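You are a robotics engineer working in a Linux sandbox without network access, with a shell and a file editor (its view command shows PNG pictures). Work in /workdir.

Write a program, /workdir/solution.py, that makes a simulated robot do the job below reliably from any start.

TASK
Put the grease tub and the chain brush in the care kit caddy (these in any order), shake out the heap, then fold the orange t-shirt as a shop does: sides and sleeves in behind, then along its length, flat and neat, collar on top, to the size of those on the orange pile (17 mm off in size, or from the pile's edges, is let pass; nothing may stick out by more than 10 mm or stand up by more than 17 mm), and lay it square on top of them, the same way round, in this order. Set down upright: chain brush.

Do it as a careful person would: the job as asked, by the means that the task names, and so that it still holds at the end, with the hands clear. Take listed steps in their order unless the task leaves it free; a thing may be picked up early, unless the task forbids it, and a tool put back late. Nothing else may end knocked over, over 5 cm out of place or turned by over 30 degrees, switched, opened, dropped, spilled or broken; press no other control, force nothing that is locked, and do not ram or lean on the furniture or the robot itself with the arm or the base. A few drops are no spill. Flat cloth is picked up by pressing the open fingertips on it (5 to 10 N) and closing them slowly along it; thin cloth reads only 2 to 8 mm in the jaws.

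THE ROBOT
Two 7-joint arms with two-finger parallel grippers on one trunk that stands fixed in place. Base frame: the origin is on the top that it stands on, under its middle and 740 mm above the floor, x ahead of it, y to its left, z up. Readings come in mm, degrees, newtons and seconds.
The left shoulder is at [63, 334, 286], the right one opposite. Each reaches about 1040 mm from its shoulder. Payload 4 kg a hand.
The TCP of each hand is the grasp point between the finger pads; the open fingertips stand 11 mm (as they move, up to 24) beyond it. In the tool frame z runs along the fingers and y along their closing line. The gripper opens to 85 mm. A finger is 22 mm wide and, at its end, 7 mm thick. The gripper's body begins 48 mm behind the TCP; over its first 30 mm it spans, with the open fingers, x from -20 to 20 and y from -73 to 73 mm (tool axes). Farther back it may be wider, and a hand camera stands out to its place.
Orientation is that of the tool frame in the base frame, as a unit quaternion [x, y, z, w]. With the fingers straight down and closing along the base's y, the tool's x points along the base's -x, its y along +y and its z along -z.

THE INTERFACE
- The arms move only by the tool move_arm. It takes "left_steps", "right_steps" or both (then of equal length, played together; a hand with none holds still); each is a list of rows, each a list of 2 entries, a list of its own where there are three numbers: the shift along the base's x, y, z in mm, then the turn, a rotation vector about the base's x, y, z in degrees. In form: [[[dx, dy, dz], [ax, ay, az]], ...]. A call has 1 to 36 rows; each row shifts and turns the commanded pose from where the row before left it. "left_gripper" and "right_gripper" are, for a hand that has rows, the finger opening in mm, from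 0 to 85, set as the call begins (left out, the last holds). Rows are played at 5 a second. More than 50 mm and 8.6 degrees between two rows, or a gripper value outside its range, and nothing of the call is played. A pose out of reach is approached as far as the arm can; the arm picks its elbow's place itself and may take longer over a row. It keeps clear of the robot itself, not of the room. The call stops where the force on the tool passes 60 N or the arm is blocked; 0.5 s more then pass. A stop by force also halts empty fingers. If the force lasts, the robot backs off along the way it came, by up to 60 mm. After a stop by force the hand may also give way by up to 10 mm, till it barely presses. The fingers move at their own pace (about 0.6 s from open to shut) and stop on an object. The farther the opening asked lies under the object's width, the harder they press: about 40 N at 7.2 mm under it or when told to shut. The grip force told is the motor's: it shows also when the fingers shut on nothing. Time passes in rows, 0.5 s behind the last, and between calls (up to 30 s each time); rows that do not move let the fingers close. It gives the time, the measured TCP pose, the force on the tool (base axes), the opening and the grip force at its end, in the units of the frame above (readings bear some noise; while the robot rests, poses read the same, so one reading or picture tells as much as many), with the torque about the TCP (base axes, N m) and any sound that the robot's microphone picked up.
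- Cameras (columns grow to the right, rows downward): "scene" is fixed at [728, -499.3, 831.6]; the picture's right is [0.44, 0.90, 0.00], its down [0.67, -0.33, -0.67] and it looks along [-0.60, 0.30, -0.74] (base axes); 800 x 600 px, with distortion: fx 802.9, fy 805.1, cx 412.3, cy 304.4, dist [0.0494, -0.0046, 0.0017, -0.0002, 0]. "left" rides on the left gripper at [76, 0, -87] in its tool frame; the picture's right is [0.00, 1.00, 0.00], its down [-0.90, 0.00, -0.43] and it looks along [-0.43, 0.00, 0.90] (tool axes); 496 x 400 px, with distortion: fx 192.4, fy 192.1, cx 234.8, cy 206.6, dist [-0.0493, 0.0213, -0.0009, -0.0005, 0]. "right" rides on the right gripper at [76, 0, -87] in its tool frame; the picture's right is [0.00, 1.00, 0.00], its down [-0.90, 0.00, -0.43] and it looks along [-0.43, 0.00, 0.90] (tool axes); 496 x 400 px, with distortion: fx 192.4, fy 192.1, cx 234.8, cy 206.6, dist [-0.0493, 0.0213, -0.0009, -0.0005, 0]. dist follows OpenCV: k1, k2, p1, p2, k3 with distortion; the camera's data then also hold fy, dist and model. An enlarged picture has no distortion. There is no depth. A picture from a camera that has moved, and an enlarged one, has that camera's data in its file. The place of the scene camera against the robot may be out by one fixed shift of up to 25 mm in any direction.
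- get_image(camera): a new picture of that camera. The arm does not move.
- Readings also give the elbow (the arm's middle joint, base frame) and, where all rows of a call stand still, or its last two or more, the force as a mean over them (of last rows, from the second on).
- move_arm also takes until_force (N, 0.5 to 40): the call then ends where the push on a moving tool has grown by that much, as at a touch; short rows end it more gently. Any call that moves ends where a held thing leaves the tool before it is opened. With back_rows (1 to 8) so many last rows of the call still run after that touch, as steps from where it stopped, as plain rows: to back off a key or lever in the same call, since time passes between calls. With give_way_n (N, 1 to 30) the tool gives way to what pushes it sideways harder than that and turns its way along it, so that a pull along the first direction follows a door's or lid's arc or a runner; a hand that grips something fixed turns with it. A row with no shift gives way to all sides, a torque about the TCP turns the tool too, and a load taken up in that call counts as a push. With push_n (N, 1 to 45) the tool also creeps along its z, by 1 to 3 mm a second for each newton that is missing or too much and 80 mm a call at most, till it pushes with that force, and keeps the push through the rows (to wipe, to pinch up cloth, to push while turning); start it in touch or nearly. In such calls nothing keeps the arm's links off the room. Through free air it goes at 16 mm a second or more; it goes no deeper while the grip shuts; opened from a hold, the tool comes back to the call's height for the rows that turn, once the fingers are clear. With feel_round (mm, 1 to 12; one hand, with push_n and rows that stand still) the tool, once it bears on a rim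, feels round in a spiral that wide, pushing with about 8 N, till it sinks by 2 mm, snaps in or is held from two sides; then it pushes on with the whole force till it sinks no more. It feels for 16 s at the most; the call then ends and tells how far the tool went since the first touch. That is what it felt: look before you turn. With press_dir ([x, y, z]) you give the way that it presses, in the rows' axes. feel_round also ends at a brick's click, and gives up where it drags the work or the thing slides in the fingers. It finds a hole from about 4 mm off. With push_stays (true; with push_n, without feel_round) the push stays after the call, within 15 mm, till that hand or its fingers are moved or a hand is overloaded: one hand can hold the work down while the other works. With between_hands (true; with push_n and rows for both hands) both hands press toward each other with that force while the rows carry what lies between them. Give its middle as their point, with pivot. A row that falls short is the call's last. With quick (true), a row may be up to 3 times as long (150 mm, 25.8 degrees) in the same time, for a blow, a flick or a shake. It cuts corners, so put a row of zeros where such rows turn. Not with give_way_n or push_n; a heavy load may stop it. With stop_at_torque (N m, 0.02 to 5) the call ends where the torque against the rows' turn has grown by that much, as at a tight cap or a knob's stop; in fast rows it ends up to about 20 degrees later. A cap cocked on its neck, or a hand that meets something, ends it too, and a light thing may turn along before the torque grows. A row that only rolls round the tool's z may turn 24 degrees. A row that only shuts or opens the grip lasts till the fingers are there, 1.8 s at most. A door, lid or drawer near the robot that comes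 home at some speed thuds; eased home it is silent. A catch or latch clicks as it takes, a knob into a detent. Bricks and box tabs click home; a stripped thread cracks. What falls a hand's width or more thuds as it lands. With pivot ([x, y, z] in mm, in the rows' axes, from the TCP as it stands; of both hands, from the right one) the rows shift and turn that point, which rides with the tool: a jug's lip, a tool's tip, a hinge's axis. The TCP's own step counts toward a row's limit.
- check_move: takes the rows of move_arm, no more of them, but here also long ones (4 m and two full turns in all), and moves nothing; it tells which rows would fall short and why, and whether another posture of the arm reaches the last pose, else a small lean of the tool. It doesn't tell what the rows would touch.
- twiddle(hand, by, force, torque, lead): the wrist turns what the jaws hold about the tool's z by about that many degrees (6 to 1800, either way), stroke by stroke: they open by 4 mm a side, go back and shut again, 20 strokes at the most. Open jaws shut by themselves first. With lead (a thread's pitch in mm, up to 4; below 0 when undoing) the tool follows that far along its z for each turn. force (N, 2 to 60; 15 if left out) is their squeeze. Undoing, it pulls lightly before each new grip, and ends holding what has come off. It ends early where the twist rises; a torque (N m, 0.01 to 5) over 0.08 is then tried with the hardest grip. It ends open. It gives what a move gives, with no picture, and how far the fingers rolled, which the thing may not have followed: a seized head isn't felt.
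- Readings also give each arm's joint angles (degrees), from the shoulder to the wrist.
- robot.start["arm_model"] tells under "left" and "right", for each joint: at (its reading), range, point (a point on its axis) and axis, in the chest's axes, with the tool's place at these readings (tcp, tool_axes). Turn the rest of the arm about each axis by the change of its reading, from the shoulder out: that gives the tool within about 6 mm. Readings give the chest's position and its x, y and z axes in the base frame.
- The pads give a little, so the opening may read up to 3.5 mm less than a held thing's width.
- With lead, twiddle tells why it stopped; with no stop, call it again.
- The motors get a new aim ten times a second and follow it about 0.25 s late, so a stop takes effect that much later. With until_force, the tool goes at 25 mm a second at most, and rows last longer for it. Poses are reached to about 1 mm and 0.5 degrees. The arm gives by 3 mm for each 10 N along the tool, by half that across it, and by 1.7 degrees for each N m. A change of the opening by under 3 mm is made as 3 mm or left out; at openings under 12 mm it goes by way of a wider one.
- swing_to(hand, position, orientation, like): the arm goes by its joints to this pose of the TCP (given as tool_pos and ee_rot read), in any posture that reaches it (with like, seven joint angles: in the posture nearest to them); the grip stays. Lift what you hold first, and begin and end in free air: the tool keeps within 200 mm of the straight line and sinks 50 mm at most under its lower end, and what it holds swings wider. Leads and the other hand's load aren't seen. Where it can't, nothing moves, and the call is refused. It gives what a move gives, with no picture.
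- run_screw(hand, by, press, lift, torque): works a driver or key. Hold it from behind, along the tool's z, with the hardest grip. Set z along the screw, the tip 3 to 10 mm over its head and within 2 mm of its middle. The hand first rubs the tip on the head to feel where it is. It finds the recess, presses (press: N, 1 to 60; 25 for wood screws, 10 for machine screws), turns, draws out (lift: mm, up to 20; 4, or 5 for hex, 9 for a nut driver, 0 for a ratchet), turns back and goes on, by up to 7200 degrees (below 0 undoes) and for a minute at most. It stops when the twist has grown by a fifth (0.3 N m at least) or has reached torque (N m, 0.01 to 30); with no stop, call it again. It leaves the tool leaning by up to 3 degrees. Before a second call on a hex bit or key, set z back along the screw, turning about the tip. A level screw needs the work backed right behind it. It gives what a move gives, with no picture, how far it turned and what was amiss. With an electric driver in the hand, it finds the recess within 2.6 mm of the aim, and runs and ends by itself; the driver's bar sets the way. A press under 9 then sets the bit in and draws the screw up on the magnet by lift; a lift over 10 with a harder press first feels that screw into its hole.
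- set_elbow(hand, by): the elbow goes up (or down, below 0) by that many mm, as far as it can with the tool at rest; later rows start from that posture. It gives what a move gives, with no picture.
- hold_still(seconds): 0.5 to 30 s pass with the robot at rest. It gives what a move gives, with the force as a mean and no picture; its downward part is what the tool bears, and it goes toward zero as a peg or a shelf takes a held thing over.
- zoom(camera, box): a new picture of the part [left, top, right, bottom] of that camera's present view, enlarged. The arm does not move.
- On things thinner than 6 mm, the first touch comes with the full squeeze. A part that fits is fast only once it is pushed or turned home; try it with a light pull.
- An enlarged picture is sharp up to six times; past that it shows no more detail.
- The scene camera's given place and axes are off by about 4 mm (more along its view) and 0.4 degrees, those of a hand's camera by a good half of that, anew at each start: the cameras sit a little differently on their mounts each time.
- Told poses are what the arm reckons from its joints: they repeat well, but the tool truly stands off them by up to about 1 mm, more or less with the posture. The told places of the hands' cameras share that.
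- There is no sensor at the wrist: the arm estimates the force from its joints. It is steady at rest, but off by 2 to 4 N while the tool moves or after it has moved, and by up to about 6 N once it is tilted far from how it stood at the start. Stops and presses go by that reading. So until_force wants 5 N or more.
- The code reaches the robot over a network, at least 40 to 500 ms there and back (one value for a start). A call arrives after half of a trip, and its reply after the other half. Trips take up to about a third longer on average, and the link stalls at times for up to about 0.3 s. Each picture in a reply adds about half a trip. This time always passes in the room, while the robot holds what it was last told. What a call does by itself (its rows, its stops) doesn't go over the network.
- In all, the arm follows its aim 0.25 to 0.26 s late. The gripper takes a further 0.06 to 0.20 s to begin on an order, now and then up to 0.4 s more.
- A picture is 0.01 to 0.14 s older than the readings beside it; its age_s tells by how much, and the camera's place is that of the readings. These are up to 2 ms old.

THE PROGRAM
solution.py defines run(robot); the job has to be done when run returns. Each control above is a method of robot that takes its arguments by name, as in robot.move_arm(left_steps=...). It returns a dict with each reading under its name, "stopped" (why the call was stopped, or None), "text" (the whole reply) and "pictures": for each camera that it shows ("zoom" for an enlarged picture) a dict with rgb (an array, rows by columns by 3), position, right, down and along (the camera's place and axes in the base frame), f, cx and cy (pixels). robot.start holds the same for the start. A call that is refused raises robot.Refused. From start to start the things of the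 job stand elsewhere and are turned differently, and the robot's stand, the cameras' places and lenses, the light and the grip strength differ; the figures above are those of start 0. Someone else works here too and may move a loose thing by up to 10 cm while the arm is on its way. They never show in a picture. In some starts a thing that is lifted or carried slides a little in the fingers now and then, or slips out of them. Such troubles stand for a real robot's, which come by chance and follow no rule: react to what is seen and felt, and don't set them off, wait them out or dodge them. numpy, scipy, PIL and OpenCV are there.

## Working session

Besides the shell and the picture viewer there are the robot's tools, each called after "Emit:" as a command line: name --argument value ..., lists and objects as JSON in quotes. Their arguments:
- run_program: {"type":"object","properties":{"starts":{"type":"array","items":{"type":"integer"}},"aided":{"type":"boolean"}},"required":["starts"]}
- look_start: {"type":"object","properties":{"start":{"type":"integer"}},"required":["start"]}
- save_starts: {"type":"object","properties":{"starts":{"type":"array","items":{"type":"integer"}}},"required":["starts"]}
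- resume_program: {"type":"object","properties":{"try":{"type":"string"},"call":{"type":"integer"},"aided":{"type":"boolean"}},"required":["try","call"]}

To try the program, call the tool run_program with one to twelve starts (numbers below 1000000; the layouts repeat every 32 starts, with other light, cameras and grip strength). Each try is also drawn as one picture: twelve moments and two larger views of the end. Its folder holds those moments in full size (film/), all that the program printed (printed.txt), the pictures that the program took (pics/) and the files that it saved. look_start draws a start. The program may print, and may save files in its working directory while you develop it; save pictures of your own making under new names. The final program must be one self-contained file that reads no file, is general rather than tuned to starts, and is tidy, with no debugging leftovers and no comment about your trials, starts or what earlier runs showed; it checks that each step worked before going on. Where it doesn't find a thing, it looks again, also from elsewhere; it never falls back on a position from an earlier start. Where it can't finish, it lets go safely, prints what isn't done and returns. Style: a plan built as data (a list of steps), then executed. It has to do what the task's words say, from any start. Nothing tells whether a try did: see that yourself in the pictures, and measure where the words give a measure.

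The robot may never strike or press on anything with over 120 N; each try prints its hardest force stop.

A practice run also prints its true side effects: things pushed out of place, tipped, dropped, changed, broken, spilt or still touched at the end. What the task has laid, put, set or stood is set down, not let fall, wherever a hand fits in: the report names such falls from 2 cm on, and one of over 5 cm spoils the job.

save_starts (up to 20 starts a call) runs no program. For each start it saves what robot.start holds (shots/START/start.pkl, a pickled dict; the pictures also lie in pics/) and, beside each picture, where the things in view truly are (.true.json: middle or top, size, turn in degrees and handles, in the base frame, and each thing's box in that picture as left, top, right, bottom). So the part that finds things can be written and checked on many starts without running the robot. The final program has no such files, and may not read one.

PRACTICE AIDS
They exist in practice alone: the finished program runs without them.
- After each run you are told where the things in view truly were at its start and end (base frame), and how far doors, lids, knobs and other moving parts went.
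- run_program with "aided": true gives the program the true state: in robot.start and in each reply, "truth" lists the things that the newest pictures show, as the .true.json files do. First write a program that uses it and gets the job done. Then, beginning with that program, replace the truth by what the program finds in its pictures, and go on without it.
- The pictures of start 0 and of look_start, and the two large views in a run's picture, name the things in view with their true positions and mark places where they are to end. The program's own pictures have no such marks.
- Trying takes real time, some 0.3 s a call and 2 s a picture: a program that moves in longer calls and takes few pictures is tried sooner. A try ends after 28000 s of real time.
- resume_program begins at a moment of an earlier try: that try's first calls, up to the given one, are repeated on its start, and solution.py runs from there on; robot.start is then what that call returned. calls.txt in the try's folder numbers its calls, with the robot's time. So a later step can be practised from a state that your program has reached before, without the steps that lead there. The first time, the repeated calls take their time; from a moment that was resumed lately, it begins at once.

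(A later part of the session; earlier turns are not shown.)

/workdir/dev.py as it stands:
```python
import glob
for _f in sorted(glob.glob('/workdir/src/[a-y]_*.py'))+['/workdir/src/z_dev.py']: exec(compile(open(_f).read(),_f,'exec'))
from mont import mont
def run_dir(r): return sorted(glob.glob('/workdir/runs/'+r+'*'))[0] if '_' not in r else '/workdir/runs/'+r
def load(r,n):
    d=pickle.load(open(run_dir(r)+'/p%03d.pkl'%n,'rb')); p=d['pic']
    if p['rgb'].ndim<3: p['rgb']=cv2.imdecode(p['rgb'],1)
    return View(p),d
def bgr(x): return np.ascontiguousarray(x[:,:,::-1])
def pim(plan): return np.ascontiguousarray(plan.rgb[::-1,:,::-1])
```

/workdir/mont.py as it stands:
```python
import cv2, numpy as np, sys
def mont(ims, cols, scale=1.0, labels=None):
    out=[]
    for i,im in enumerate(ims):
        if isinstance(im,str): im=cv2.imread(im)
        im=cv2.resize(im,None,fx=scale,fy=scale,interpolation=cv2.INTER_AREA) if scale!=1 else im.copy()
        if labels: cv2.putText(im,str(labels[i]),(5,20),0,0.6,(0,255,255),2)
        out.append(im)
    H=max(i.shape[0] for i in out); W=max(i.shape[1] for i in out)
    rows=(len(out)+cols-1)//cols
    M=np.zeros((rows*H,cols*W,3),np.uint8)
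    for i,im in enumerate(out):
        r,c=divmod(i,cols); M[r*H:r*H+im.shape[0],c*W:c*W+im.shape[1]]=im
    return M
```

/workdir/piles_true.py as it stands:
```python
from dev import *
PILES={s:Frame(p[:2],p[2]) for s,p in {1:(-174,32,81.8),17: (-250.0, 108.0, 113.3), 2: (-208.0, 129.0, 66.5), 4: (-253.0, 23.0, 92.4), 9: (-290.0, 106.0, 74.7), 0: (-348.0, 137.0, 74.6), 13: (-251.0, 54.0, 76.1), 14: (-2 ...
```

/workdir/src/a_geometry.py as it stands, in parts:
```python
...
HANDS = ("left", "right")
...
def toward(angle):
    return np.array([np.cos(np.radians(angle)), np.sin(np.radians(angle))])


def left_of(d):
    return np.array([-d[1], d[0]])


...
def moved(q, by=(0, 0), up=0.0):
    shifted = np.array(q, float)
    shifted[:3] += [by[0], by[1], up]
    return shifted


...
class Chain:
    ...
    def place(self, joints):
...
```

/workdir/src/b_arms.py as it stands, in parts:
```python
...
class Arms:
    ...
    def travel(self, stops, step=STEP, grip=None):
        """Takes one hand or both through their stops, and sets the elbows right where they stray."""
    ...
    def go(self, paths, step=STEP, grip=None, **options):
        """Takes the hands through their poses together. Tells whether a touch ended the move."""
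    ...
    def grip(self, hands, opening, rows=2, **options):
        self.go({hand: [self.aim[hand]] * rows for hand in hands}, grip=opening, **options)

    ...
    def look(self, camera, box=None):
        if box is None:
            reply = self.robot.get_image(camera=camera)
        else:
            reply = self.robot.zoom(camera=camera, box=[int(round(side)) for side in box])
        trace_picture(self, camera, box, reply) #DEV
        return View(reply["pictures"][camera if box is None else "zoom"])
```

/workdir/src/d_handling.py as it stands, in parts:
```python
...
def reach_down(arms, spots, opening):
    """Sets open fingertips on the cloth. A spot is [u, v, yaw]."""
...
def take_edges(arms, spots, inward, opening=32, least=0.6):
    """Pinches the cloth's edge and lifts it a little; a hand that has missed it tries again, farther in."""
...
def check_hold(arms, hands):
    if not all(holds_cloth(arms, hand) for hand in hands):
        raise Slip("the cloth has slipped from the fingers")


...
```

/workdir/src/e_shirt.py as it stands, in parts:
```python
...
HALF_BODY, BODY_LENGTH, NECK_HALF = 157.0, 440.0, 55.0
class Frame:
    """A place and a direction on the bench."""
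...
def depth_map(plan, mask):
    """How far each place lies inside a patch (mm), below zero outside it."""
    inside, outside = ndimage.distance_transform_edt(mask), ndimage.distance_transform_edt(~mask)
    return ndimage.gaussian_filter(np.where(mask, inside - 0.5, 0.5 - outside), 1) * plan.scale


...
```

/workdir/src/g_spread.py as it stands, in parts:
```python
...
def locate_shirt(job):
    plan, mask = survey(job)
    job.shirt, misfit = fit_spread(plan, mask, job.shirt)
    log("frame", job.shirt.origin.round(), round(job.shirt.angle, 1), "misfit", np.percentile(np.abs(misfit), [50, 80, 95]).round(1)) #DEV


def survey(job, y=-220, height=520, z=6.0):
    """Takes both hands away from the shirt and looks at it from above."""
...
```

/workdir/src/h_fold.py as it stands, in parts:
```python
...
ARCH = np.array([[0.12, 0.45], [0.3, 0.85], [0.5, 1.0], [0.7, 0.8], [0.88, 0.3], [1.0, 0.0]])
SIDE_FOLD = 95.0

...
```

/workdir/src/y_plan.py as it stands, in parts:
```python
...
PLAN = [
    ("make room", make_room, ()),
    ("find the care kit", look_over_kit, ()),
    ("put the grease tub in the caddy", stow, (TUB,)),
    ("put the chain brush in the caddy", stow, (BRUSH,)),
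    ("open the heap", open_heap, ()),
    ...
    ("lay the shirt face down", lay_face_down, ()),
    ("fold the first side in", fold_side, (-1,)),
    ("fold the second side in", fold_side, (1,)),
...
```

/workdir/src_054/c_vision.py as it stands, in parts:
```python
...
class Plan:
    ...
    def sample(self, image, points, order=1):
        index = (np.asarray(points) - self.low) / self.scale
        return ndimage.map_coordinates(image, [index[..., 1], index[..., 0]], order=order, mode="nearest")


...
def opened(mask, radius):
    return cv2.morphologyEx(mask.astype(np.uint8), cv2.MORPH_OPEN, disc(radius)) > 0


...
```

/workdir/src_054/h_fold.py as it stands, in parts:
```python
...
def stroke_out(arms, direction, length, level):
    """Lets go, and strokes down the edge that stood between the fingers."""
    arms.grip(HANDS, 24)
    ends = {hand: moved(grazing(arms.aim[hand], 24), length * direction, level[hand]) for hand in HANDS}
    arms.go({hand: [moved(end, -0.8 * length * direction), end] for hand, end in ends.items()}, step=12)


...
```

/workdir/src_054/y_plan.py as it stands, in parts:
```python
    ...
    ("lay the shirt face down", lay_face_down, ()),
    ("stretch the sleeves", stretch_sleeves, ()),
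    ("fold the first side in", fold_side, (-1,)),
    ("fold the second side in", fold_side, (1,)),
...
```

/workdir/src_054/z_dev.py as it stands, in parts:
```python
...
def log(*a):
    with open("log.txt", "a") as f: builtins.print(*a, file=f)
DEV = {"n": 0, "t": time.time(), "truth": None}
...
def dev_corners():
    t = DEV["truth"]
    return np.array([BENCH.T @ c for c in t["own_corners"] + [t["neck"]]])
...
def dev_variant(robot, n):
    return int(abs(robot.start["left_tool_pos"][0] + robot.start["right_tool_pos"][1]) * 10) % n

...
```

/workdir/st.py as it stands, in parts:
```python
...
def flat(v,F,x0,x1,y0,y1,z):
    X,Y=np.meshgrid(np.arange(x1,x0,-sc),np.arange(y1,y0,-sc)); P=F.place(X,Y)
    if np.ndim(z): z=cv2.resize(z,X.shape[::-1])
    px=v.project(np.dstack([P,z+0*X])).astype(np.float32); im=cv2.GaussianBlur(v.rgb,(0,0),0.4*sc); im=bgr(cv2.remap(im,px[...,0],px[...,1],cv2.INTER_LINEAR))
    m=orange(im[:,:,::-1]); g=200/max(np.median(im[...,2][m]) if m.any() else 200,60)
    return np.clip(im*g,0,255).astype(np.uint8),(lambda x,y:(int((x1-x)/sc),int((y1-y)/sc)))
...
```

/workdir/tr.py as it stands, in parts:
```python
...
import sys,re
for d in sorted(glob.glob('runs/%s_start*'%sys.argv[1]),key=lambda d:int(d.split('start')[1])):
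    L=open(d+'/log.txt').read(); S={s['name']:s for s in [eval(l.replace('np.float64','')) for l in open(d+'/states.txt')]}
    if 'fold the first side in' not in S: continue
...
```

View /workdir/v/a.png

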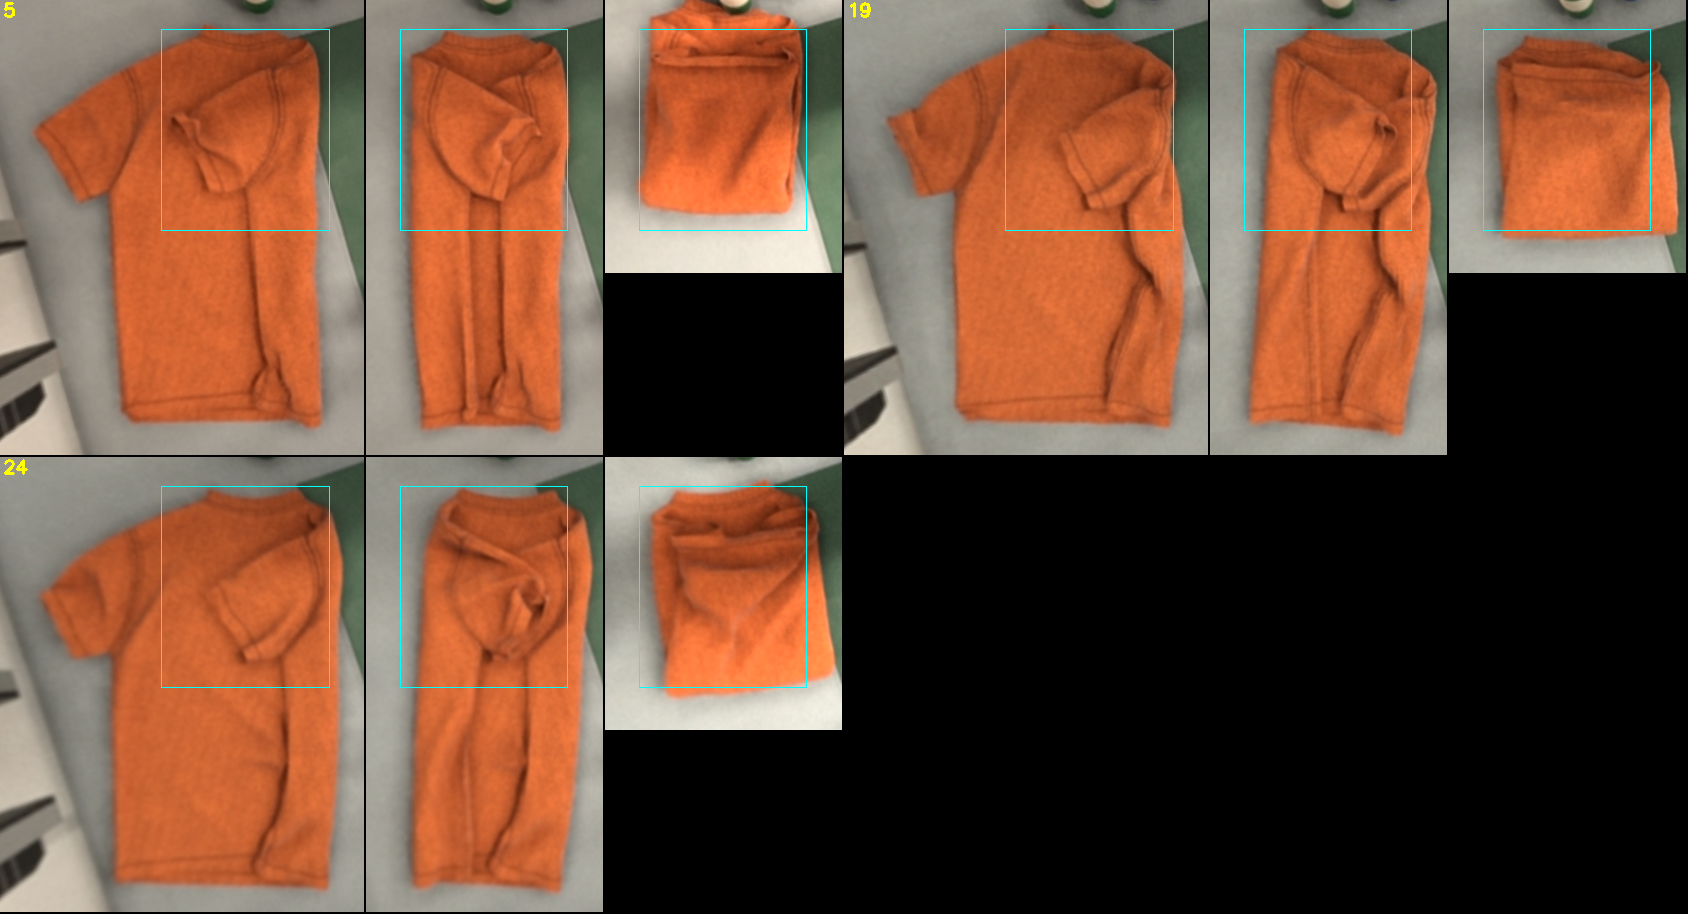

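```bash
cd /workdir && ls *.py *.md *.txt 2>/dev/null | tr '\n' ' '; for f in old_i_pile_A.py old_i_pile_H.py; do echo "--- $f"; grep -A1 '^def ' $f | grep '"""'; done; for r in 036 040 044 048 050 051 052; do echo $r $(ls -d runs/${r}_* | sed 's/.*_//' | tr '\n' ' '); done
```

```text
big.py col.py dev.py elb.py ex.py ex10.py ex11.py ex12.py ex13.py ex14.py ex15.py ex16.py ex17.py ex18.py ex19.py ex2.py ex20.py ex21.py ex22.py ex23.py ex24.py ex25.py ex3.py ex4.py ex5.py ex6.py ex7.py ex8.py ex9.py exB_old.py ex_open.py ex_unfold.py exc.py exlib.py fake.py fakeB.py fits.py fits2.py fr.py frs.py gaps.py geo.py hang.py hm.py hm2.py ik.py jumps.py lays.py lib.py lib0.py log.txt mkstate.py mont.py old_h_fold.py old_i_pile_A.py old_i_pile_H.py own.py pics.py piles.py piles2.py piles_true.py pilev.py pin.py plus.py post.py show.py solution.py st.py stages.py states_.py t1.py t2.py t3.py t4.py t5.py t6.py t7.py t8.py t9.py tops.py tr.py --- old_i_pile_A.py
    """Swings the left arm between its own foot and the post, to the given side of them."""
    """The most that an elbow may swivel on the way to the pile: the right arm has to bend round the post."""
    """The frame (at the middle) and the size of the rectangle that a folded shirt fills."""
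    """Stops for both hands at the sides of a folded shirt."""
    """Pinches the folded shirt at both sides, just under its shoulders."""
    """Pinches the fold at both corners and turns the package over, so that its chest lies on top."""
--- old_i_pile_H.py
    """Swings the left arm between its own foot and the post, to the given side of them."""
    """The most that an elbow may swivel on the way to the pile: the right arm has to bend round the post."""
    """Stops for both hands as they hold the package by its fold, its chest facing a direction."""
    """Pinches the fold at both corners and turns the package over, so that its chest lies on top."""
036 start0 start13 start14 start18 start20 start8
040 start9
044 start9
048 start9
050 start9
051 start9
052 start9
```

```bash
cd /workdir && python3 st.py 055 0.9 df 5 25 24 7 >/dev/null; cp v/a.png v/b.png; python3 st.py 054 0.9 df 12 21 23 | cut -c1-140; python3 -c "
import cv2,numpy as np
a,b=cv2.imread('v/b.png'),cv2.imread('v/a.png'); w=max(a.shape[1],b.shape[1])
cv2.imwrite('v/a.png',np.vstack([np.pad(i,((0,0),(0,w-i.shape[1]),(0,0))) for i in (a,b)]))"
```

```text
054_start12 40 top 35.0 h50,95,99 [23. 30. 30.] corners+neck [[-87, 112], [67, 131], [98, -81], [-84, -91], [-14, 120]]
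054_start21 40 top 36.0 h50,95,99 [27. 34. 36.] corners+neck [[-83, -98], [-85, 112], [79, 104], [100, -92], [-14, 97]]
054_start23 40 top 39.0 h50,95,99 [23. 34. 35.] corners+neck [[-85, 103], [70, 118], [110, -90], [-60, -93], [-8, 110]]
```

View /workdir/v/a.png

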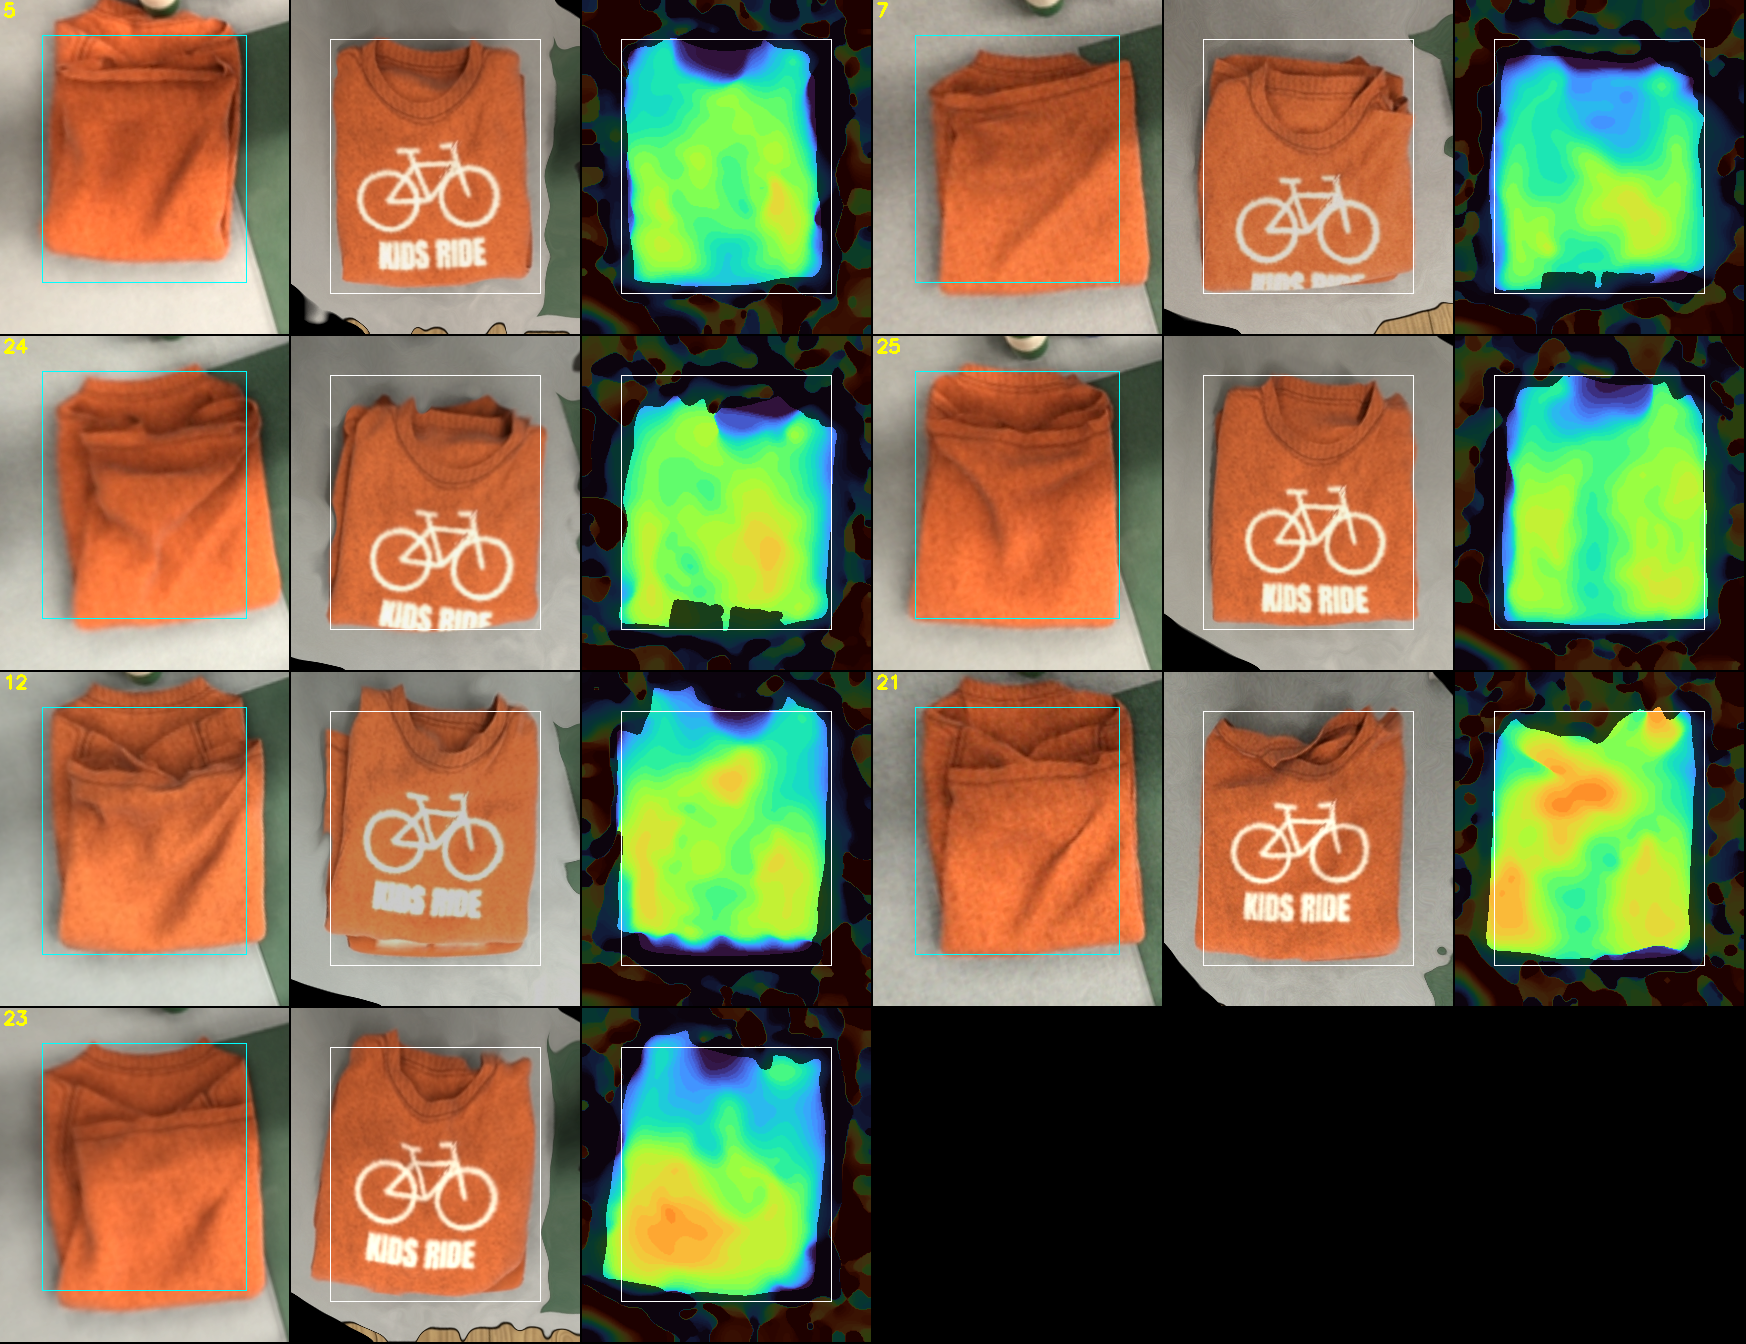

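```bash
cd /workdir && cat > lf.py <<'E'
from dev import *
import sys,re
for d in sorted(sum([glob.glob('runs/%s_start*'%r) for r in sys.argv[1:]],[]),key=lambda d:(d[:8],int(d.split('start')[1]))):
    L=open(d+'/log.txt').read()
    if '== fold the shirt along' not in L: continue
    P=L[L.index('== fold the shirt along'):]; P=P[:P.find('== find')]
    g=re.search(r'grips (.*)',P)[1].replace('.0','').replace(' ','')
    o=''
    for h in 'lr':
        R=[(eval(m[0]),eval(m[1]),float(m[2])) for m in re.findall(r'#\d+ %s .*?t[\d.]+ (\[.*?\]) e\S+ F (\[.*?\]) gap (\S+)'%h,P)]
        i=[k for k,r in enumerate(R) if r[0][2]<12][0]; q=np.array(R[i][0],float); t=toward(q[3])
        o+=' %s u%4d cant%4.0f tilt%4.0f F%3d,%3d gap %.1f'%(h,q[0],q[4:]@left_of(t),q[4:]@t,R[i][1][2],R[i+1][1][2],R[i+1][2])
    print(d[5:].replace('_start','-').ljust(7),g.ljust(32),o)
E
python3 lf.py 054 055; for s in 10 6 11; do grep -B7 TROUBLE runs/055_start$s/log.txt | tail -9 | cut -c1-210; done
```

```text
054-12  [[55,-418],[-71,-416]][77.-93.]   l u -15 cant  11 tilt -14 F  7, 15 gap 1.5 r u -56 cant   1 tilt  -8 F  4,  8 gap 2.5
054-15  [[63,-393],[-62,-411]][85.-84.]   l u  11 cant  17 tilt  -5 F  4, 15 gap 2.7 r u -40 cant   2 tilt  -8 F  4,  4 gap 3.1
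054-19  [[52,-394],[-72,-397]][74.-94.]   l u -11 cant  16 tilt -17 F  5, 18 gap 2.4 r u -49 cant   0 tilt   0 F  7, 11 gap 2.4
054-21  [[49,-413],[-72,-412]][71.-94.]   l u -20 cant  12 tilt -13 F 10, 18 gap 2.4 r u -56 cant   2 tilt  -8 F  2,  5 gap 3.5
054-23  [[51,-422],[-72,-427]][73.-94.]   l u -31 cant  12 tilt -13 F  8, 15 gap 2.3 r u -69 cant   2 tilt  -8 F  1,  2 gap 2.7
055-1   [[52,-442],[-74,-443]][74.-96.]   l u  43 cant  17 tilt -17 F  4, 17 gap 3.7 r u   9 cant   0 tilt   0 F  6,  8 gap 2.3
055-5   [[49,-434],[-60,-436]][71.-82.]   l u -34 cant  16 tilt -17 F  6, 14 gap 2.4 r u -68 cant   2 tilt  -8 F  1,  4 gap 2.9
055-6   [[50,-434],[-56,-438]][72.-78.]   l u -45 cant  20 tilt -12 F  6, 20 gap 2.4 r u -81 cant  -1 tilt -13 F  5,  8 gap 2.7
055-7   [[46,-432],[-79,-436]][68.-101.]  l u -30 cant  12 tilt -13 F  8, 16 gap 2.9 r u -68 cant   1 tilt  -4 F  7, 10 gap 4.0
055-10  [[47,-433],[-68,-431]][69.-90.]   l u  47 cant  17 tilt -17 F  3, 12 gap 2.4 r u  17 cant   1 tilt  -3 F  2,  6 gap 3.2
055-11  [[57,-429],[-66,-428]][79.-88.]   l u -20 cant  16 tilt -17 F  6, 13 gap 2.3 r u -53 cant  -1 tilt  -4 F  6,  7 gap 3.9
055-15  [[42,-433],[-49,-436]][64.-71.]   l u -23 cant  16 tilt -17 F  5, 14 gap 2.4 r u -53 cant   0 tilt -14 F  6,  8 gap 2.0
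055-19  [[64,-426],[-65,-440]][86.-87.]   l u -15 cant  12 tilt -13 F  7, 14 gap 2.9 r u -65 cant  -1 tilt  -4 F  3,  6 gap 2.4
055-22  [[54,-414],[-67,-429]][76.-89.]   l u  -4 cant  12 tilt -13 F  5, 15 gap 2.7 r u -52 cant   1 tilt  -3 F  3,  6 gap 3.5
055-24  [[57,-436],[-65,-440]][79.-87.]   l u -26 cant  17 tilt  -6 F  6, 15 gap 2.9 r u -71 cant  -1 tilt -13 F  3,  6 gap 2.9
055-25  [[52,-435],[-66,-435]][74.-88.]   l u -19 cant  20 tilt -13 F  5, 16 gap 2.1 r u -55 cant   2 tilt  -8 F  4,  8 gap 2.8
055-26  [[52,-424],[-59,-438]][74.-81.]   l u -30 cant  13 tilt -13 F  6, 16 gap 3.6 r u -74 cant   2 tilt  -8 F  2,  8 gap 2.9
#104 l 22 r 35 t229.5 [396, 198, 22, 75, -22, -21] e0.9 F [-3, -1, 0] gap 2.4  sw-10 q 44 74 12 32 -30 98 -66 
#104 r 22 r 35 t229.5 [366, 87, 23, 255, 0, 0] e1.4 F [-1, 1, 1] gap 3.2  sw-10 q 12 30 -19 133 29 19 153 
#105 l  2 r 11 t230.7 [396, 198, 22, 75, -21, -21] e0.6 F [-3, -1, 0] gap 24.4  sw-10 q 44 74 12 32 -30 98 -66 
#105 r  2 r 11 t230.7 [366, 87, 23, 255, 0, 0] e1.4 F [0, 0, 1] gap 24.4  sw-10 q 12 30 -19 133 29 19 153 
   > left hand out of reach, approached as far as the arm can: row 4 (row 4: joint 4 at its end (1 is at the shoulder); short by 10.0 mm and 0.0 degrees)
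#106 l  4 r 11 t232.4 [424, 190, 22, 75, -21, -21] e10.6 F [-3, -1, -1] gap 24.4  sw3 q 42 86 12 4 -33 111 -76 TIGHT {'joints': (-12, 4)}
#106 r  4 r 11 t232.4 [405, 76, 23, 255, 0, 0] e1.4 F [-2, 1, 0] gap 24.4  sw-12 q 2 30 -22 133 32 21 157 
TROUBLE a pose was out of reach
#195 l  1 r  1 t395.1 [-293, -27, 132, -79, 0, 0] e0.6 F [0, -1, 0] gap 21.9  sw0 q 155 14 2 122 -1 43 -27 
#196 l  7 r  8 t397.3 [-293, -27, 132, -79, 0, 0] e0.3 F [0, -1, 1] gap 21.9  sw0 q 156 13 3 122 -1 43 -27 
#197 l  2 r  1 t398.6 [-240, 31, 132, -79, 0, 0] e0.5 F [-2, 0, 2] gap 21.9  sw0 q 149 5 4 133 -1 40 -20 
#198 l  7 r 11 t400.7 [-241, 31, 132, -79, 0, 0] e0.4 F [-1, 0, 0] gap 21.9  sw0 q 147 5 2 133 0 40 -20 
#199 l  2 r  3 t401.9 [-218, 113, 132, -80, 0, 4] e0.7 F [-1, 0, 1] gap 21.9  sw0 q 144 -2 1 142 0 43 -17 
   > left hand out of reach, approached as far as the arm can: row 3 (row 3: joint 4 at its end (1 is at the shoulder); short by 21.0 mm and 0.0 degrees)
#200 l  7 r  8 t408.2 [-217, 111, 91, -80, 0, 4] e40.7 F [-1, 1, 2] gap 21.9  sw-39 q 25 -30 -87 144 -40 48 42 TIGHT {'joints': (-15, 3)}
TROUBLE a pose was out of reach
--
#205 l  1 r  1 t434.5 [-257, -1, 132, -104, 0, 0] e1.1 F [-2, -1, 1] gap 22.4  sw1 q 142 10 -6 127 1 41 -1 
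#206 l  7 r  9 t436.6 [-259, -1, 132, -104, 0, 0] e0.7 F [-1, 0, -1] gap 22.4  sw1 q 143 10 -5 127 1 42 -1 
#207 l  2 r  1 t437.8 [-328, 20, 132, -104, 0, 0] e1.1 F [0, -1, 1] gap 22.4  sw2 q 154 11 -10 126 3 42 -18 
#208 l  7 r 10 t439.9 [-327, 20, 132, -104, 0, 0] e0.9 F [0, -2, 0] gap 22.4  sw2 q 154 11 -9 126 2 42 -17 
#209 l  4 r  1 t441.5 [-277, 121, 132, -104, 3, 2] e0.1 F [-1, -2, 1] gap 22.4  sw0 q 152 0 -13 140 2 42 -20 
   > left hand out of reach, approached as far as the arm can: row 3 (row 3: joint 4 at its end (1 is at the shoulder); short by 17.0 mm and 0.0 degrees)
#210 l  7 r  7 t443.0 [-277, 120, 87, -103, 3, 2] e44.8 F [1, -1, 2] gap 22.4  sw6 q 139 10 -30 145 13 30 -33 TIGHT {'joints': (-7, 3)}
TROUBLE a pose was out of reach
```

```bash
cd /workdir && for s in 24 5; do sed -n '/== fold the shirt along/,/== find/p' runs/055_start$s/log.txt | grep -v pic | cut -c1-130 | sed 's/ r *[0-9]* t[0-9.]*//' | head -18; done; sed -n 1,40p fake.py | cut -c1-200
```

```text
grips [[57.0, -436.0], [-65.0, -440.0]] [ 79. -87.]
#99 l 32 [-28, 342, 99, 71, -18, 0] e0.6 F [0, 1, 1] gap 24.0  sw1 q 27 16 -3 133 6 47 -62 TIGHT {'other arm': (0, 30)
#99 r 32 [-70, 228, 100, 251, 3, 13] e1.2 F [1, 0, 1] gap 23.7  sw-19 q 74 41 -27 89 37 53 87 TIGHT {'other arm': (0, 
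#100 l  5 [-26, 341, 3, 71, -18, 0] e2.5 F [2, -1, 6] gap 45.1  sw1 q 30 34 0 138 10 24 -66 
#100 r  5 [-71, 227, 4, 251, 3, 13] e1.8 F [0, 0, 3] gap 43.5  sw-17 q 78 49 -22 93 45 41 78 
#101 l  2 [-29, 342, 6, 71, -18, 0] e5.8 F [-2, 1, 15] gap 2.9  sw1 q 30 34 0 138 10 25 -67 
#101 r  2 [-71, 227, 5, 251, 4, 13] e3.5 F [0, 0, 6] gap 2.9  sw-17 q 78 49 -22 93 45 42 78 
#102 l  2 [-27, 341, 11, 71, -18, 0] e0.8 F [-1, 2, 0] gap 3.2  sw1 q 30 33 0 138 10 26 -66 
#102 r  2 [-71, 227, 12, 251, 3, 12] e0.4 F [0, 0, 0] gap 2.9  sw-17 q 77 48 -22 93 44 43 79 
#103 l 22 [314, 203, 23, 71, -17, -17] e0.7 F [-1, 1, 1] gap 3.2  sw9 q 37 57 -10 70 -8 70 -66 
#103 r 22 [273, 87, 24, 251, 0, 0] e2.1 F [0, 1, 0] gap 2.9  sw-13 q 25 30 -26 136 39 20 120 
#104 l  2 [314, 203, 23, 71, -17, -17] e0.7 F [-1, 1, 1] gap 24.0  sw9 q 37 57 -10 70 -8 70 -66 
#104 r  2 [273, 87, 24, 251, 0, 0] e2.1 F [0, 0, 0] gap 23.7  sw-13 q 25 30 -26 136 39 20 120 
#105 l  4 [351, 191, 23, 71, -17, -17] e0.9 F [-2, 0, 0] gap 24.0  sw9 q 39 61 -9 59 -8 76 -68 
#105 r  4 [311, 75, 24, 251, 0, 0] e1.7 F [0, 0, 0] gap 23.7  sw-13 q 17 29 -26 137 41 19 125 
#106 l 24 [209, 306, 250, 0, 0, 0] e0.6 F [-1, 0, 1] gap 24.0  sw7 q 24 16 -20 95 5 70 -1 
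#106 r 24 [381, 0, 262, 120, 0, 0] e2.3 F [1, 0, 1] gap 23.7  sw14 q -32 -13 -36 119 -8 71 73 
grips [[49.0, -434.0], [-60.0, -436.0]] [ 71. -82.]
#113 l 32 [-35, 304, 99, 74, -20, -12] e0.7 F [1, 0, 2] gap 24.4  sw-2 q 31 19 8 132 -7 51 -46 TIGHT {'other arm': (-4
#113 r 32 [-67, 199, 99, 254, 4, 7] e1.0 F [0, 0, -2] gap 24.4  sw-23 q 71 42 -33 88 35 58 91 TIGHT {'other arm': (-4,
#114 l  5 [-34, 304, 5, 74, -20, -12] e2.5 F [1, -1, 6] gap 47.3  sw-1 q 28 36 4 136 -13 30 -40 
#114 r  5 [-68, 199, 2, 254, 4, 7] e1.5 F [0, 0, 1] gap 44.4  sw-22 q 74 50 -28 92 42 47 84 
#115 l  2 [-36, 304, 8, 74, -21, -12] e5.1 F [-3, 3, 14] gap 2.4  sw-1 q 29 36 5 136 -12 31 -41 
#115 r  2 [-67, 199, 4, 254, 4, 7] e3.5 F [1, 0, 4] gap 2.9  sw-22 q 74 50 -28 92 42 47 84 
#116 l  2 [-34, 304, 13, 74, -21, -12] e1.0 F [-1, 1, -2] gap 2.9  sw-2 q 29 35 5 136 -12 32 -41 
#116 r  2 [-67, 198, 12, 254, 4, 7] e1.0 F [0, 1, -3] gap 2.9  sw-22 q 73 50 -29 92 41 48 85 
#117 l 22 [316, 202, 22, 74, -26, -14] e0.4 F [0, 1, 0] gap 2.9  sw-2 q 46 64 4 55 -17 87 -66 
#117 r 22 [286, 96, 22, 253, 0, 0] e1.1 F [-1, 1, -1] gap 2.9  sw-17 q 19 32 -30 134 44 23 120 
#118 l  2 [317, 202, 22, 74, -26, -15] e0.4 F [-1, 1, 0] gap 23.5  sw-2 q 46 64 4 55 -17 87 -66 
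#118 r  2 [285, 97, 22, 254, 0, 0] e0.7 F [0, 1, -1] gap 24.0  sw-17 q 19 32 -31 134 44 23 120 
#119 l  4 [354, 191, 22, 73, -26, -14] e0.8 F [-1, 0, 0] gap 23.5  sw-2 q 46 70 4 40 -17 95 -70 
#119 r  4 [325, 85, 22, 254, 0, 0] e1.0 F [-1, 2, -3] gap 24.0  sw-16 q 11 31 -30 135 44 22 128 
#120 l 24 [204, 288, 250, 0, 1, 0] e0.8 F [2, 0, 0] gap 23.5  sw1 q 38 13 -5 97 1 68 0 TIGHT {'other arm': (0, 6)}
#120 r 24 [379, -1, 260, 120, 0, 0] e1.1 F [-1, 1, -2] gap 24.0  sw16 q -35 -14 -38 119 -9 71 75 TIGHT {'other arm': (
exec(open('/workdir/piles_true.py').read())
class Fake(Arms):
    def __init__(self,aim,sw):
        self.chain={h:Chain(h,DEV_MODEL[h]) for h in HANDS}; self.things=np.zeros((0,7)); self.aim={h:np.array(aim[h],float) for h in HANDS}
        self.J={h:self.chain[h].posture(self.aim[h],sw[h]) for h in HANDS}; self.g={h:6 for h in HANDS}; self.worst={}; self.calls=0; self.maxj={h:np.zeros(7) for h in HANDS}
    def joints(self,h): return self.J[h]
    def gap(self,h): return self.g[h]
    def measured(self,h): return self.aim[h].copy()
    def note(self):
        sw={h:self.chain[h].swivel(self.J[h]) for h in HANDS}
        for h in HANDS:
            c=clearances(h,self.aim[h],self.g[h],sw[h],self.things,self.other_arm(h)); self.maxj[h]=np.maximum(self.maxj[h],abs(self.J[h]))
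            for k,v in c.items():
                if v[0]<self.worst.get(h[0]+'.'+k,(12,))[0]: self.worst[h[0]+'.'+k]=(int(v[0]),self.aim[h].round().astype(int).tolist(),int(sw[h]))
    def go(self,paths,step=STEP,grip=None,**o):
        ch=self.cut({h:np.atleast_2d(p) for h,p in paths.items()},step); self.calls+=1
        for h in ch:
            if grip is not None: self.g[h]=grip
        for i in range(1,len(next(iter(ch.values())))):
            for h in ch: self.J[h]=self.chain[h].follow(self.J[h],self.aim[h],[ch[h][i]])[0]; self.aim[h]=ch[h][i].copy()
            self.note()
    def swing(self,h,q,swivel=0.): self.aim[h]=np.array(q,float); self.J[h]=self.chain[h].posture(self.aim[h],swivel); self.calls+=1; self.note()
    def set_elbow(self,h,s): self.swing(h,self.aim[h],s)
class J: pass
if __name__=='__main__':
  import sys
  for s,p in sorted(PILES.items(),key=lambda i:i[1].origin[1]):
    if sys.argv[1:] and str(s) not in sys.argv[1:]: continue
    job=J(); M=Frame((200,190),168); st=abreast(M,130,60); job.shirt=M; job.width=130
    job.arms=A=Fake({h:[*st[h],0,0] for h in HANDS},{'left':0,'right':-50}); job.pile=p; t=time.time(); L=[]
    import dev; dev.shots=lambda A,*a: L.append([(A.aim[h][4:]@np.c_[p.across,p.along]).round().astype(int).tolist() for h in HANDS]); lay_on_pile.__globals__['shots']=dev.shots
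    A.grip=lambda hs,o,**k: A.g.update({h:o for h in hs}); lay_on_pile(job)
    print(s,p.place(0,-107).round(),round(p.angle),A.calls,'%.1fs'%(time.time()-t),L,str({k:v for k,v in A.worst.items() if v[0]<8}).replace(' ',''))
```

```bash
cd /workdir && cat > edit.py <<'E'
def sub(f,a,b,n=1):
    s=open('/workdir/src/'+f).read(); assert s.count(a)>=1,(f,a); open('/workdir/src/'+f,'w').write(s.replace(a,b) if n==0 else s.replace(a,b,n))
def cut(f,a,b,new=''):
    s=open('/workdir/src/'+f).read(); i=s.index(a); j=s.index(b,i) if b else len(s); open('/workdir/src/'+f,'w').write(s[:i]+new+s[j:])
E
cp -r src src_055; python3 - <<'E'
from edit import *
cut('h_fold.py','SIDE_FOLD = 95.0',None,'''FOLDED_WIDTH = 186.0


def cloth_points(job):
    """The places that the shirt covers, in its own frame."""
    plan, mask = job.sight
    return job.shirt.own(plan.grid[opened(mask, 3)])


def collar_top(own):
    return np.percentile(own[own[:, 1] > -60, 1], 99.7)


def side_edges(own, y, band=12):
    """Where the outline lies on either side, the wall's side first."""
    return np.percentile(own[abs(own[:, 1] - y) < band, 0], [99.5, 0.5])


def align_frame(job, lowest):
    """Lays the shirt's frame along the middle of the folded strip, with its origin at the collar's top."""
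    own, rows = cloth_points(job), np.arange(lowest, -40, 15)
    slope, offset = np.polyfit(rows, [side_edges(own, y).mean() for y in rows], 1)
    job.shirt = Frame(job.shirt.place(offset, 0), job.shirt.angle + np.degrees(np.arctan(slope)))
    job.shirt = Frame(job.shirt.place(0, collar_top(cloth_points(job))), job.shirt.angle)
    return cloth_points(job)


def find_cuff(job, side):
    """Where to pinch a sleeve: its distance from the middle line, and its y."""
    own = cloth_points(job) * [side, 1]
    upper = own[own[:, 1] > -175]
    reach = upper @ [1, 0.15]
    return upper[reach > reach.max() - 3].mean(0) - [7, 4]


def tucked_in(job, side):
    """How far the outline falls short at a shoulder or under an arm."""
    plan, mask = job.sight
    places = job.shirt.place(side * np.array([130, 150, HALF_BODY, HALF_BODY]), np.array([-38, -50, -215, -240]))
    return max(-plan.sample(depth_map(plan, mask), places).min(), 0)


def stretch_sleeves(job):
    """Draws the sleeves apart until the chest lies flat."""
    arms, shirt, sides = job.arms, job.shirt, {"left": 1, "right": -1}
    cuffs = {hand: find_cuff(job, side) for hand, side in sides.items()}
    slack = {hand: 2 * tucked_in(job, side) for hand, side in sides.items()}
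    log("cuffs", np.round(list(cuffs.values())).tolist(), "slack", np.round(list(slack.values()))) #DEV
    spots = {hand: (*shirt.place(sides[hand] * x, y), shirt.angle) for hand, (x, y) in cuffs.items()}
    arms.travel({hand: [u, v, 130, yaw] for hand, (u, v, yaw) in spots.items()})
    take_edges(arms, spots, {hand: -side * shirt.across for hand, side in sides.items()})
    ends = {hand: [*shirt.place(sides[hand] * min(x + slack[hand] + 4, 222), max(y, -135)), 18, shirt.angle] for hand, (x, y) in cuffs.items()}
    arms.go(arms.plan({hand: [moved(arms.aim[hand][:4], up=10), end, moved(end, up=-10)] for hand, end in ends.items()}, spacing=20), step=6)
    arms.grip(HANDS, 30)
    locate_shirt(job)


def turn_over(arms, targets, heights):
    """Carries the pinched cloth over in an arch, to a stop for each hand."""
    stops = {}
    for hand, target in targets.items():
        start = arms.aim[hand][:4]
        stops[hand] = [moved(start + (target - start) * share, up=heights[hand] * rise) for share, rise in ARCH]
    arms.travel(stops, step=30)
    check_hold(arms, targets)


def fold_side(job, side):
    """Folds one side with its sleeve in over the back."""
    arms, shirt, second = job.arms, job.shirt, side > 0
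    own = cloth_points(job) * [side, 1]
    hem = np.percentile(own[(own[:, 0] > 110) & (own[:, 0] < 140), 1], 0.3)
    edge, far_edge = side_edges(own, hem + 22)
    grips = {"left": (edge - 6, hem + 18), "right": find_cuff(job, side)}
    creases = {"left": (edge + far_edge + FOLDED_WIDTH) / 2, "right": FOLDED_WIDTH / 2}
    if second:
        creases = {"left": side_edges(own, hem + 50, 30)[1] + FOLDED_WIDTH, "right": side_edges(own, -110, 50)[1] + FOLDED_WIDTH}
    log("grips", side, np.round(list(grips.values())).tolist(), np.round(list(creases.values())), round(tucked_in(job, side))) #DEV
    spots = {hand: (*shirt.place(side * x, y), shirt.angle) for hand, (x, y) in grips.items()}
    arms.travel({hand: [u, v, 130, yaw] for hand, (u, v, yaw) in spots.items()})
    take_edges(arms, spots, {hand: -side * shirt.across for hand in HANDS})
    snap(job, "pinched") #DEV
    allowance = {"left": 10, "right": DEV["top"]}
    levels = {"left": 12, "right": 21 if second else 15}
    turn_over(arms, {hand: np.array([*shirt.place(side * (2 * creases[hand] - x + allowance[hand]), y), levels[hand], shirt.angle])
                     for hand, (x, y) in grips.items()}, {"left": 45, "right": 0.7 * (grips["right"][0] - creases["right"])})
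    snap(job, "carried") #DEV
    stroke_out(arms, -side * shirt.across, 22, levels)
    snap(job, "stroked") #DEV
    survey(job)


def fold_length(job):
    """Folds the hem up to the shoulders."""
    own = align_frame(job, -390)
    arms, shirt = job.arms, job.shirt
    grips = {hand: (x, own[abs(own[:, 0] - x) < 10, 1].min() + 9) for hand, x in zip(HANDS, side_edges(own, -395, 20) + [-16, 16])}
    hem = np.mean([y for x, y in grips.values()])
    log("grips", np.round(list(grips.values())).tolist(), "widths", [int(-np.diff(side_edges(own, y))[0]) for y in (-400, -330, -260, -190, -120, -60)]) #DEV
    yaws = {"left": shirt.angle + 90, "right": shirt.angle + 270}
    spots = {hand: (*shirt.place(x, y), yaws[hand]) for hand, (x, y) in grips.items()}
    arms.travel({"left": [[60, 330, 250, -20], [*spots["left"][:2], 100, yaws["left"]]],
                 "right": [[250, 80, 250, 130], [*spots["right"][:2], 100, yaws["right"]]]})
    snap(job, "before") #DEV
    if DEV["still"]:
        reach_down(arms, spots, 44)
        for gap in (34, 24, 15, 0):
            arms.go({hand: moved(arms.aim[hand], 5 * shirt.along) for hand in HANDS}, grip=gap)
    else:
        take_edges(arms, spots, {hand: shirt.along for hand in HANDS}, 44)
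    snap(job, "pinched") #DEV
    turn_over(arms, {hand: np.array([*shirt.place(x, -66 + hem - y), 26, yaws[hand]]) for hand, (x, y) in grips.items()},
              {hand: 135 for hand in HANDS})
    snap(job, "carried") #DEV
    stroke_out(arms, shirt.along, 30, {hand: 29 for hand in HANDS})
    snap(job, "stroked") #DEV
    arms.travel({"left": [moved(arms.aim["left"][:4], up=90), [*shirt.place(100, -200), 250, 0]],
                 "right": [moved(arms.aim["right"][:4], up=130), [380, 0, 260, 120]]})
''')
sub('y_plan.py','''    ("fold the first side in"''','''    ("stretch the sleeves", stretch_sleeves, ()),
    ("fold the first side in"''')
E
cat >> src/z_dev.py <<'E'


def snap(job, name):
    job.arms.look("scene")
    C = job.shirt.own(dev_corners()[:, :2]).round().astype(int)
    log("snap", name, "n%d,%d h%d,%d %d,%d" % (*C[4], *C[0], *C[1]), job.arms.gap("left"), job.arms.gap("right"))
E
cat > ex26.py <<'E'
def end_look(job):
    survey(job, -120, 400, 12)
_run = run
def run(robot):
    v = dev_variant(robot, 4); DEV["still"] = v % 2; DEV["top"] = (2, -8)[v // 2]; log("variant", v)
    PLAN[:] = [p for p in PLAN[:[p[1] for p in PLAN].index(find_pile)] if p[1] is not stow] + [("lift the folded shirt", end_look, ())]
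    _run(robot)
E
./build.sh ex26.py; python3 - <<'E'
import pickle
print([(s,int(abs(d["left_tool_pos"][0]+d["right_tool_pos"][1])*10)%4) for s in range(32) for d in [pickle.load(open('/workdir/shots/%d/start.pkl'%s,'rb'))]])
E
```

```text
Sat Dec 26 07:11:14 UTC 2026
[(0, 1), (1, 0), (2, 1), (3, 3), (4, 2), (5, 1), (6, 2), (7, 1), (8, 2), (9, 3), (10, 1), (11, 0), (12, 1), (13, 3), (14, 1), (15, 3), (16, 3), (17, 1), (18, 3), (19, 0), (20, 1), (21, 3), (22, 2), (23, 2), (24, 2), (25, 0), (26, 1), (27, 3), (28, 2), (29, 2), (30, 2), (31, 3)]
```

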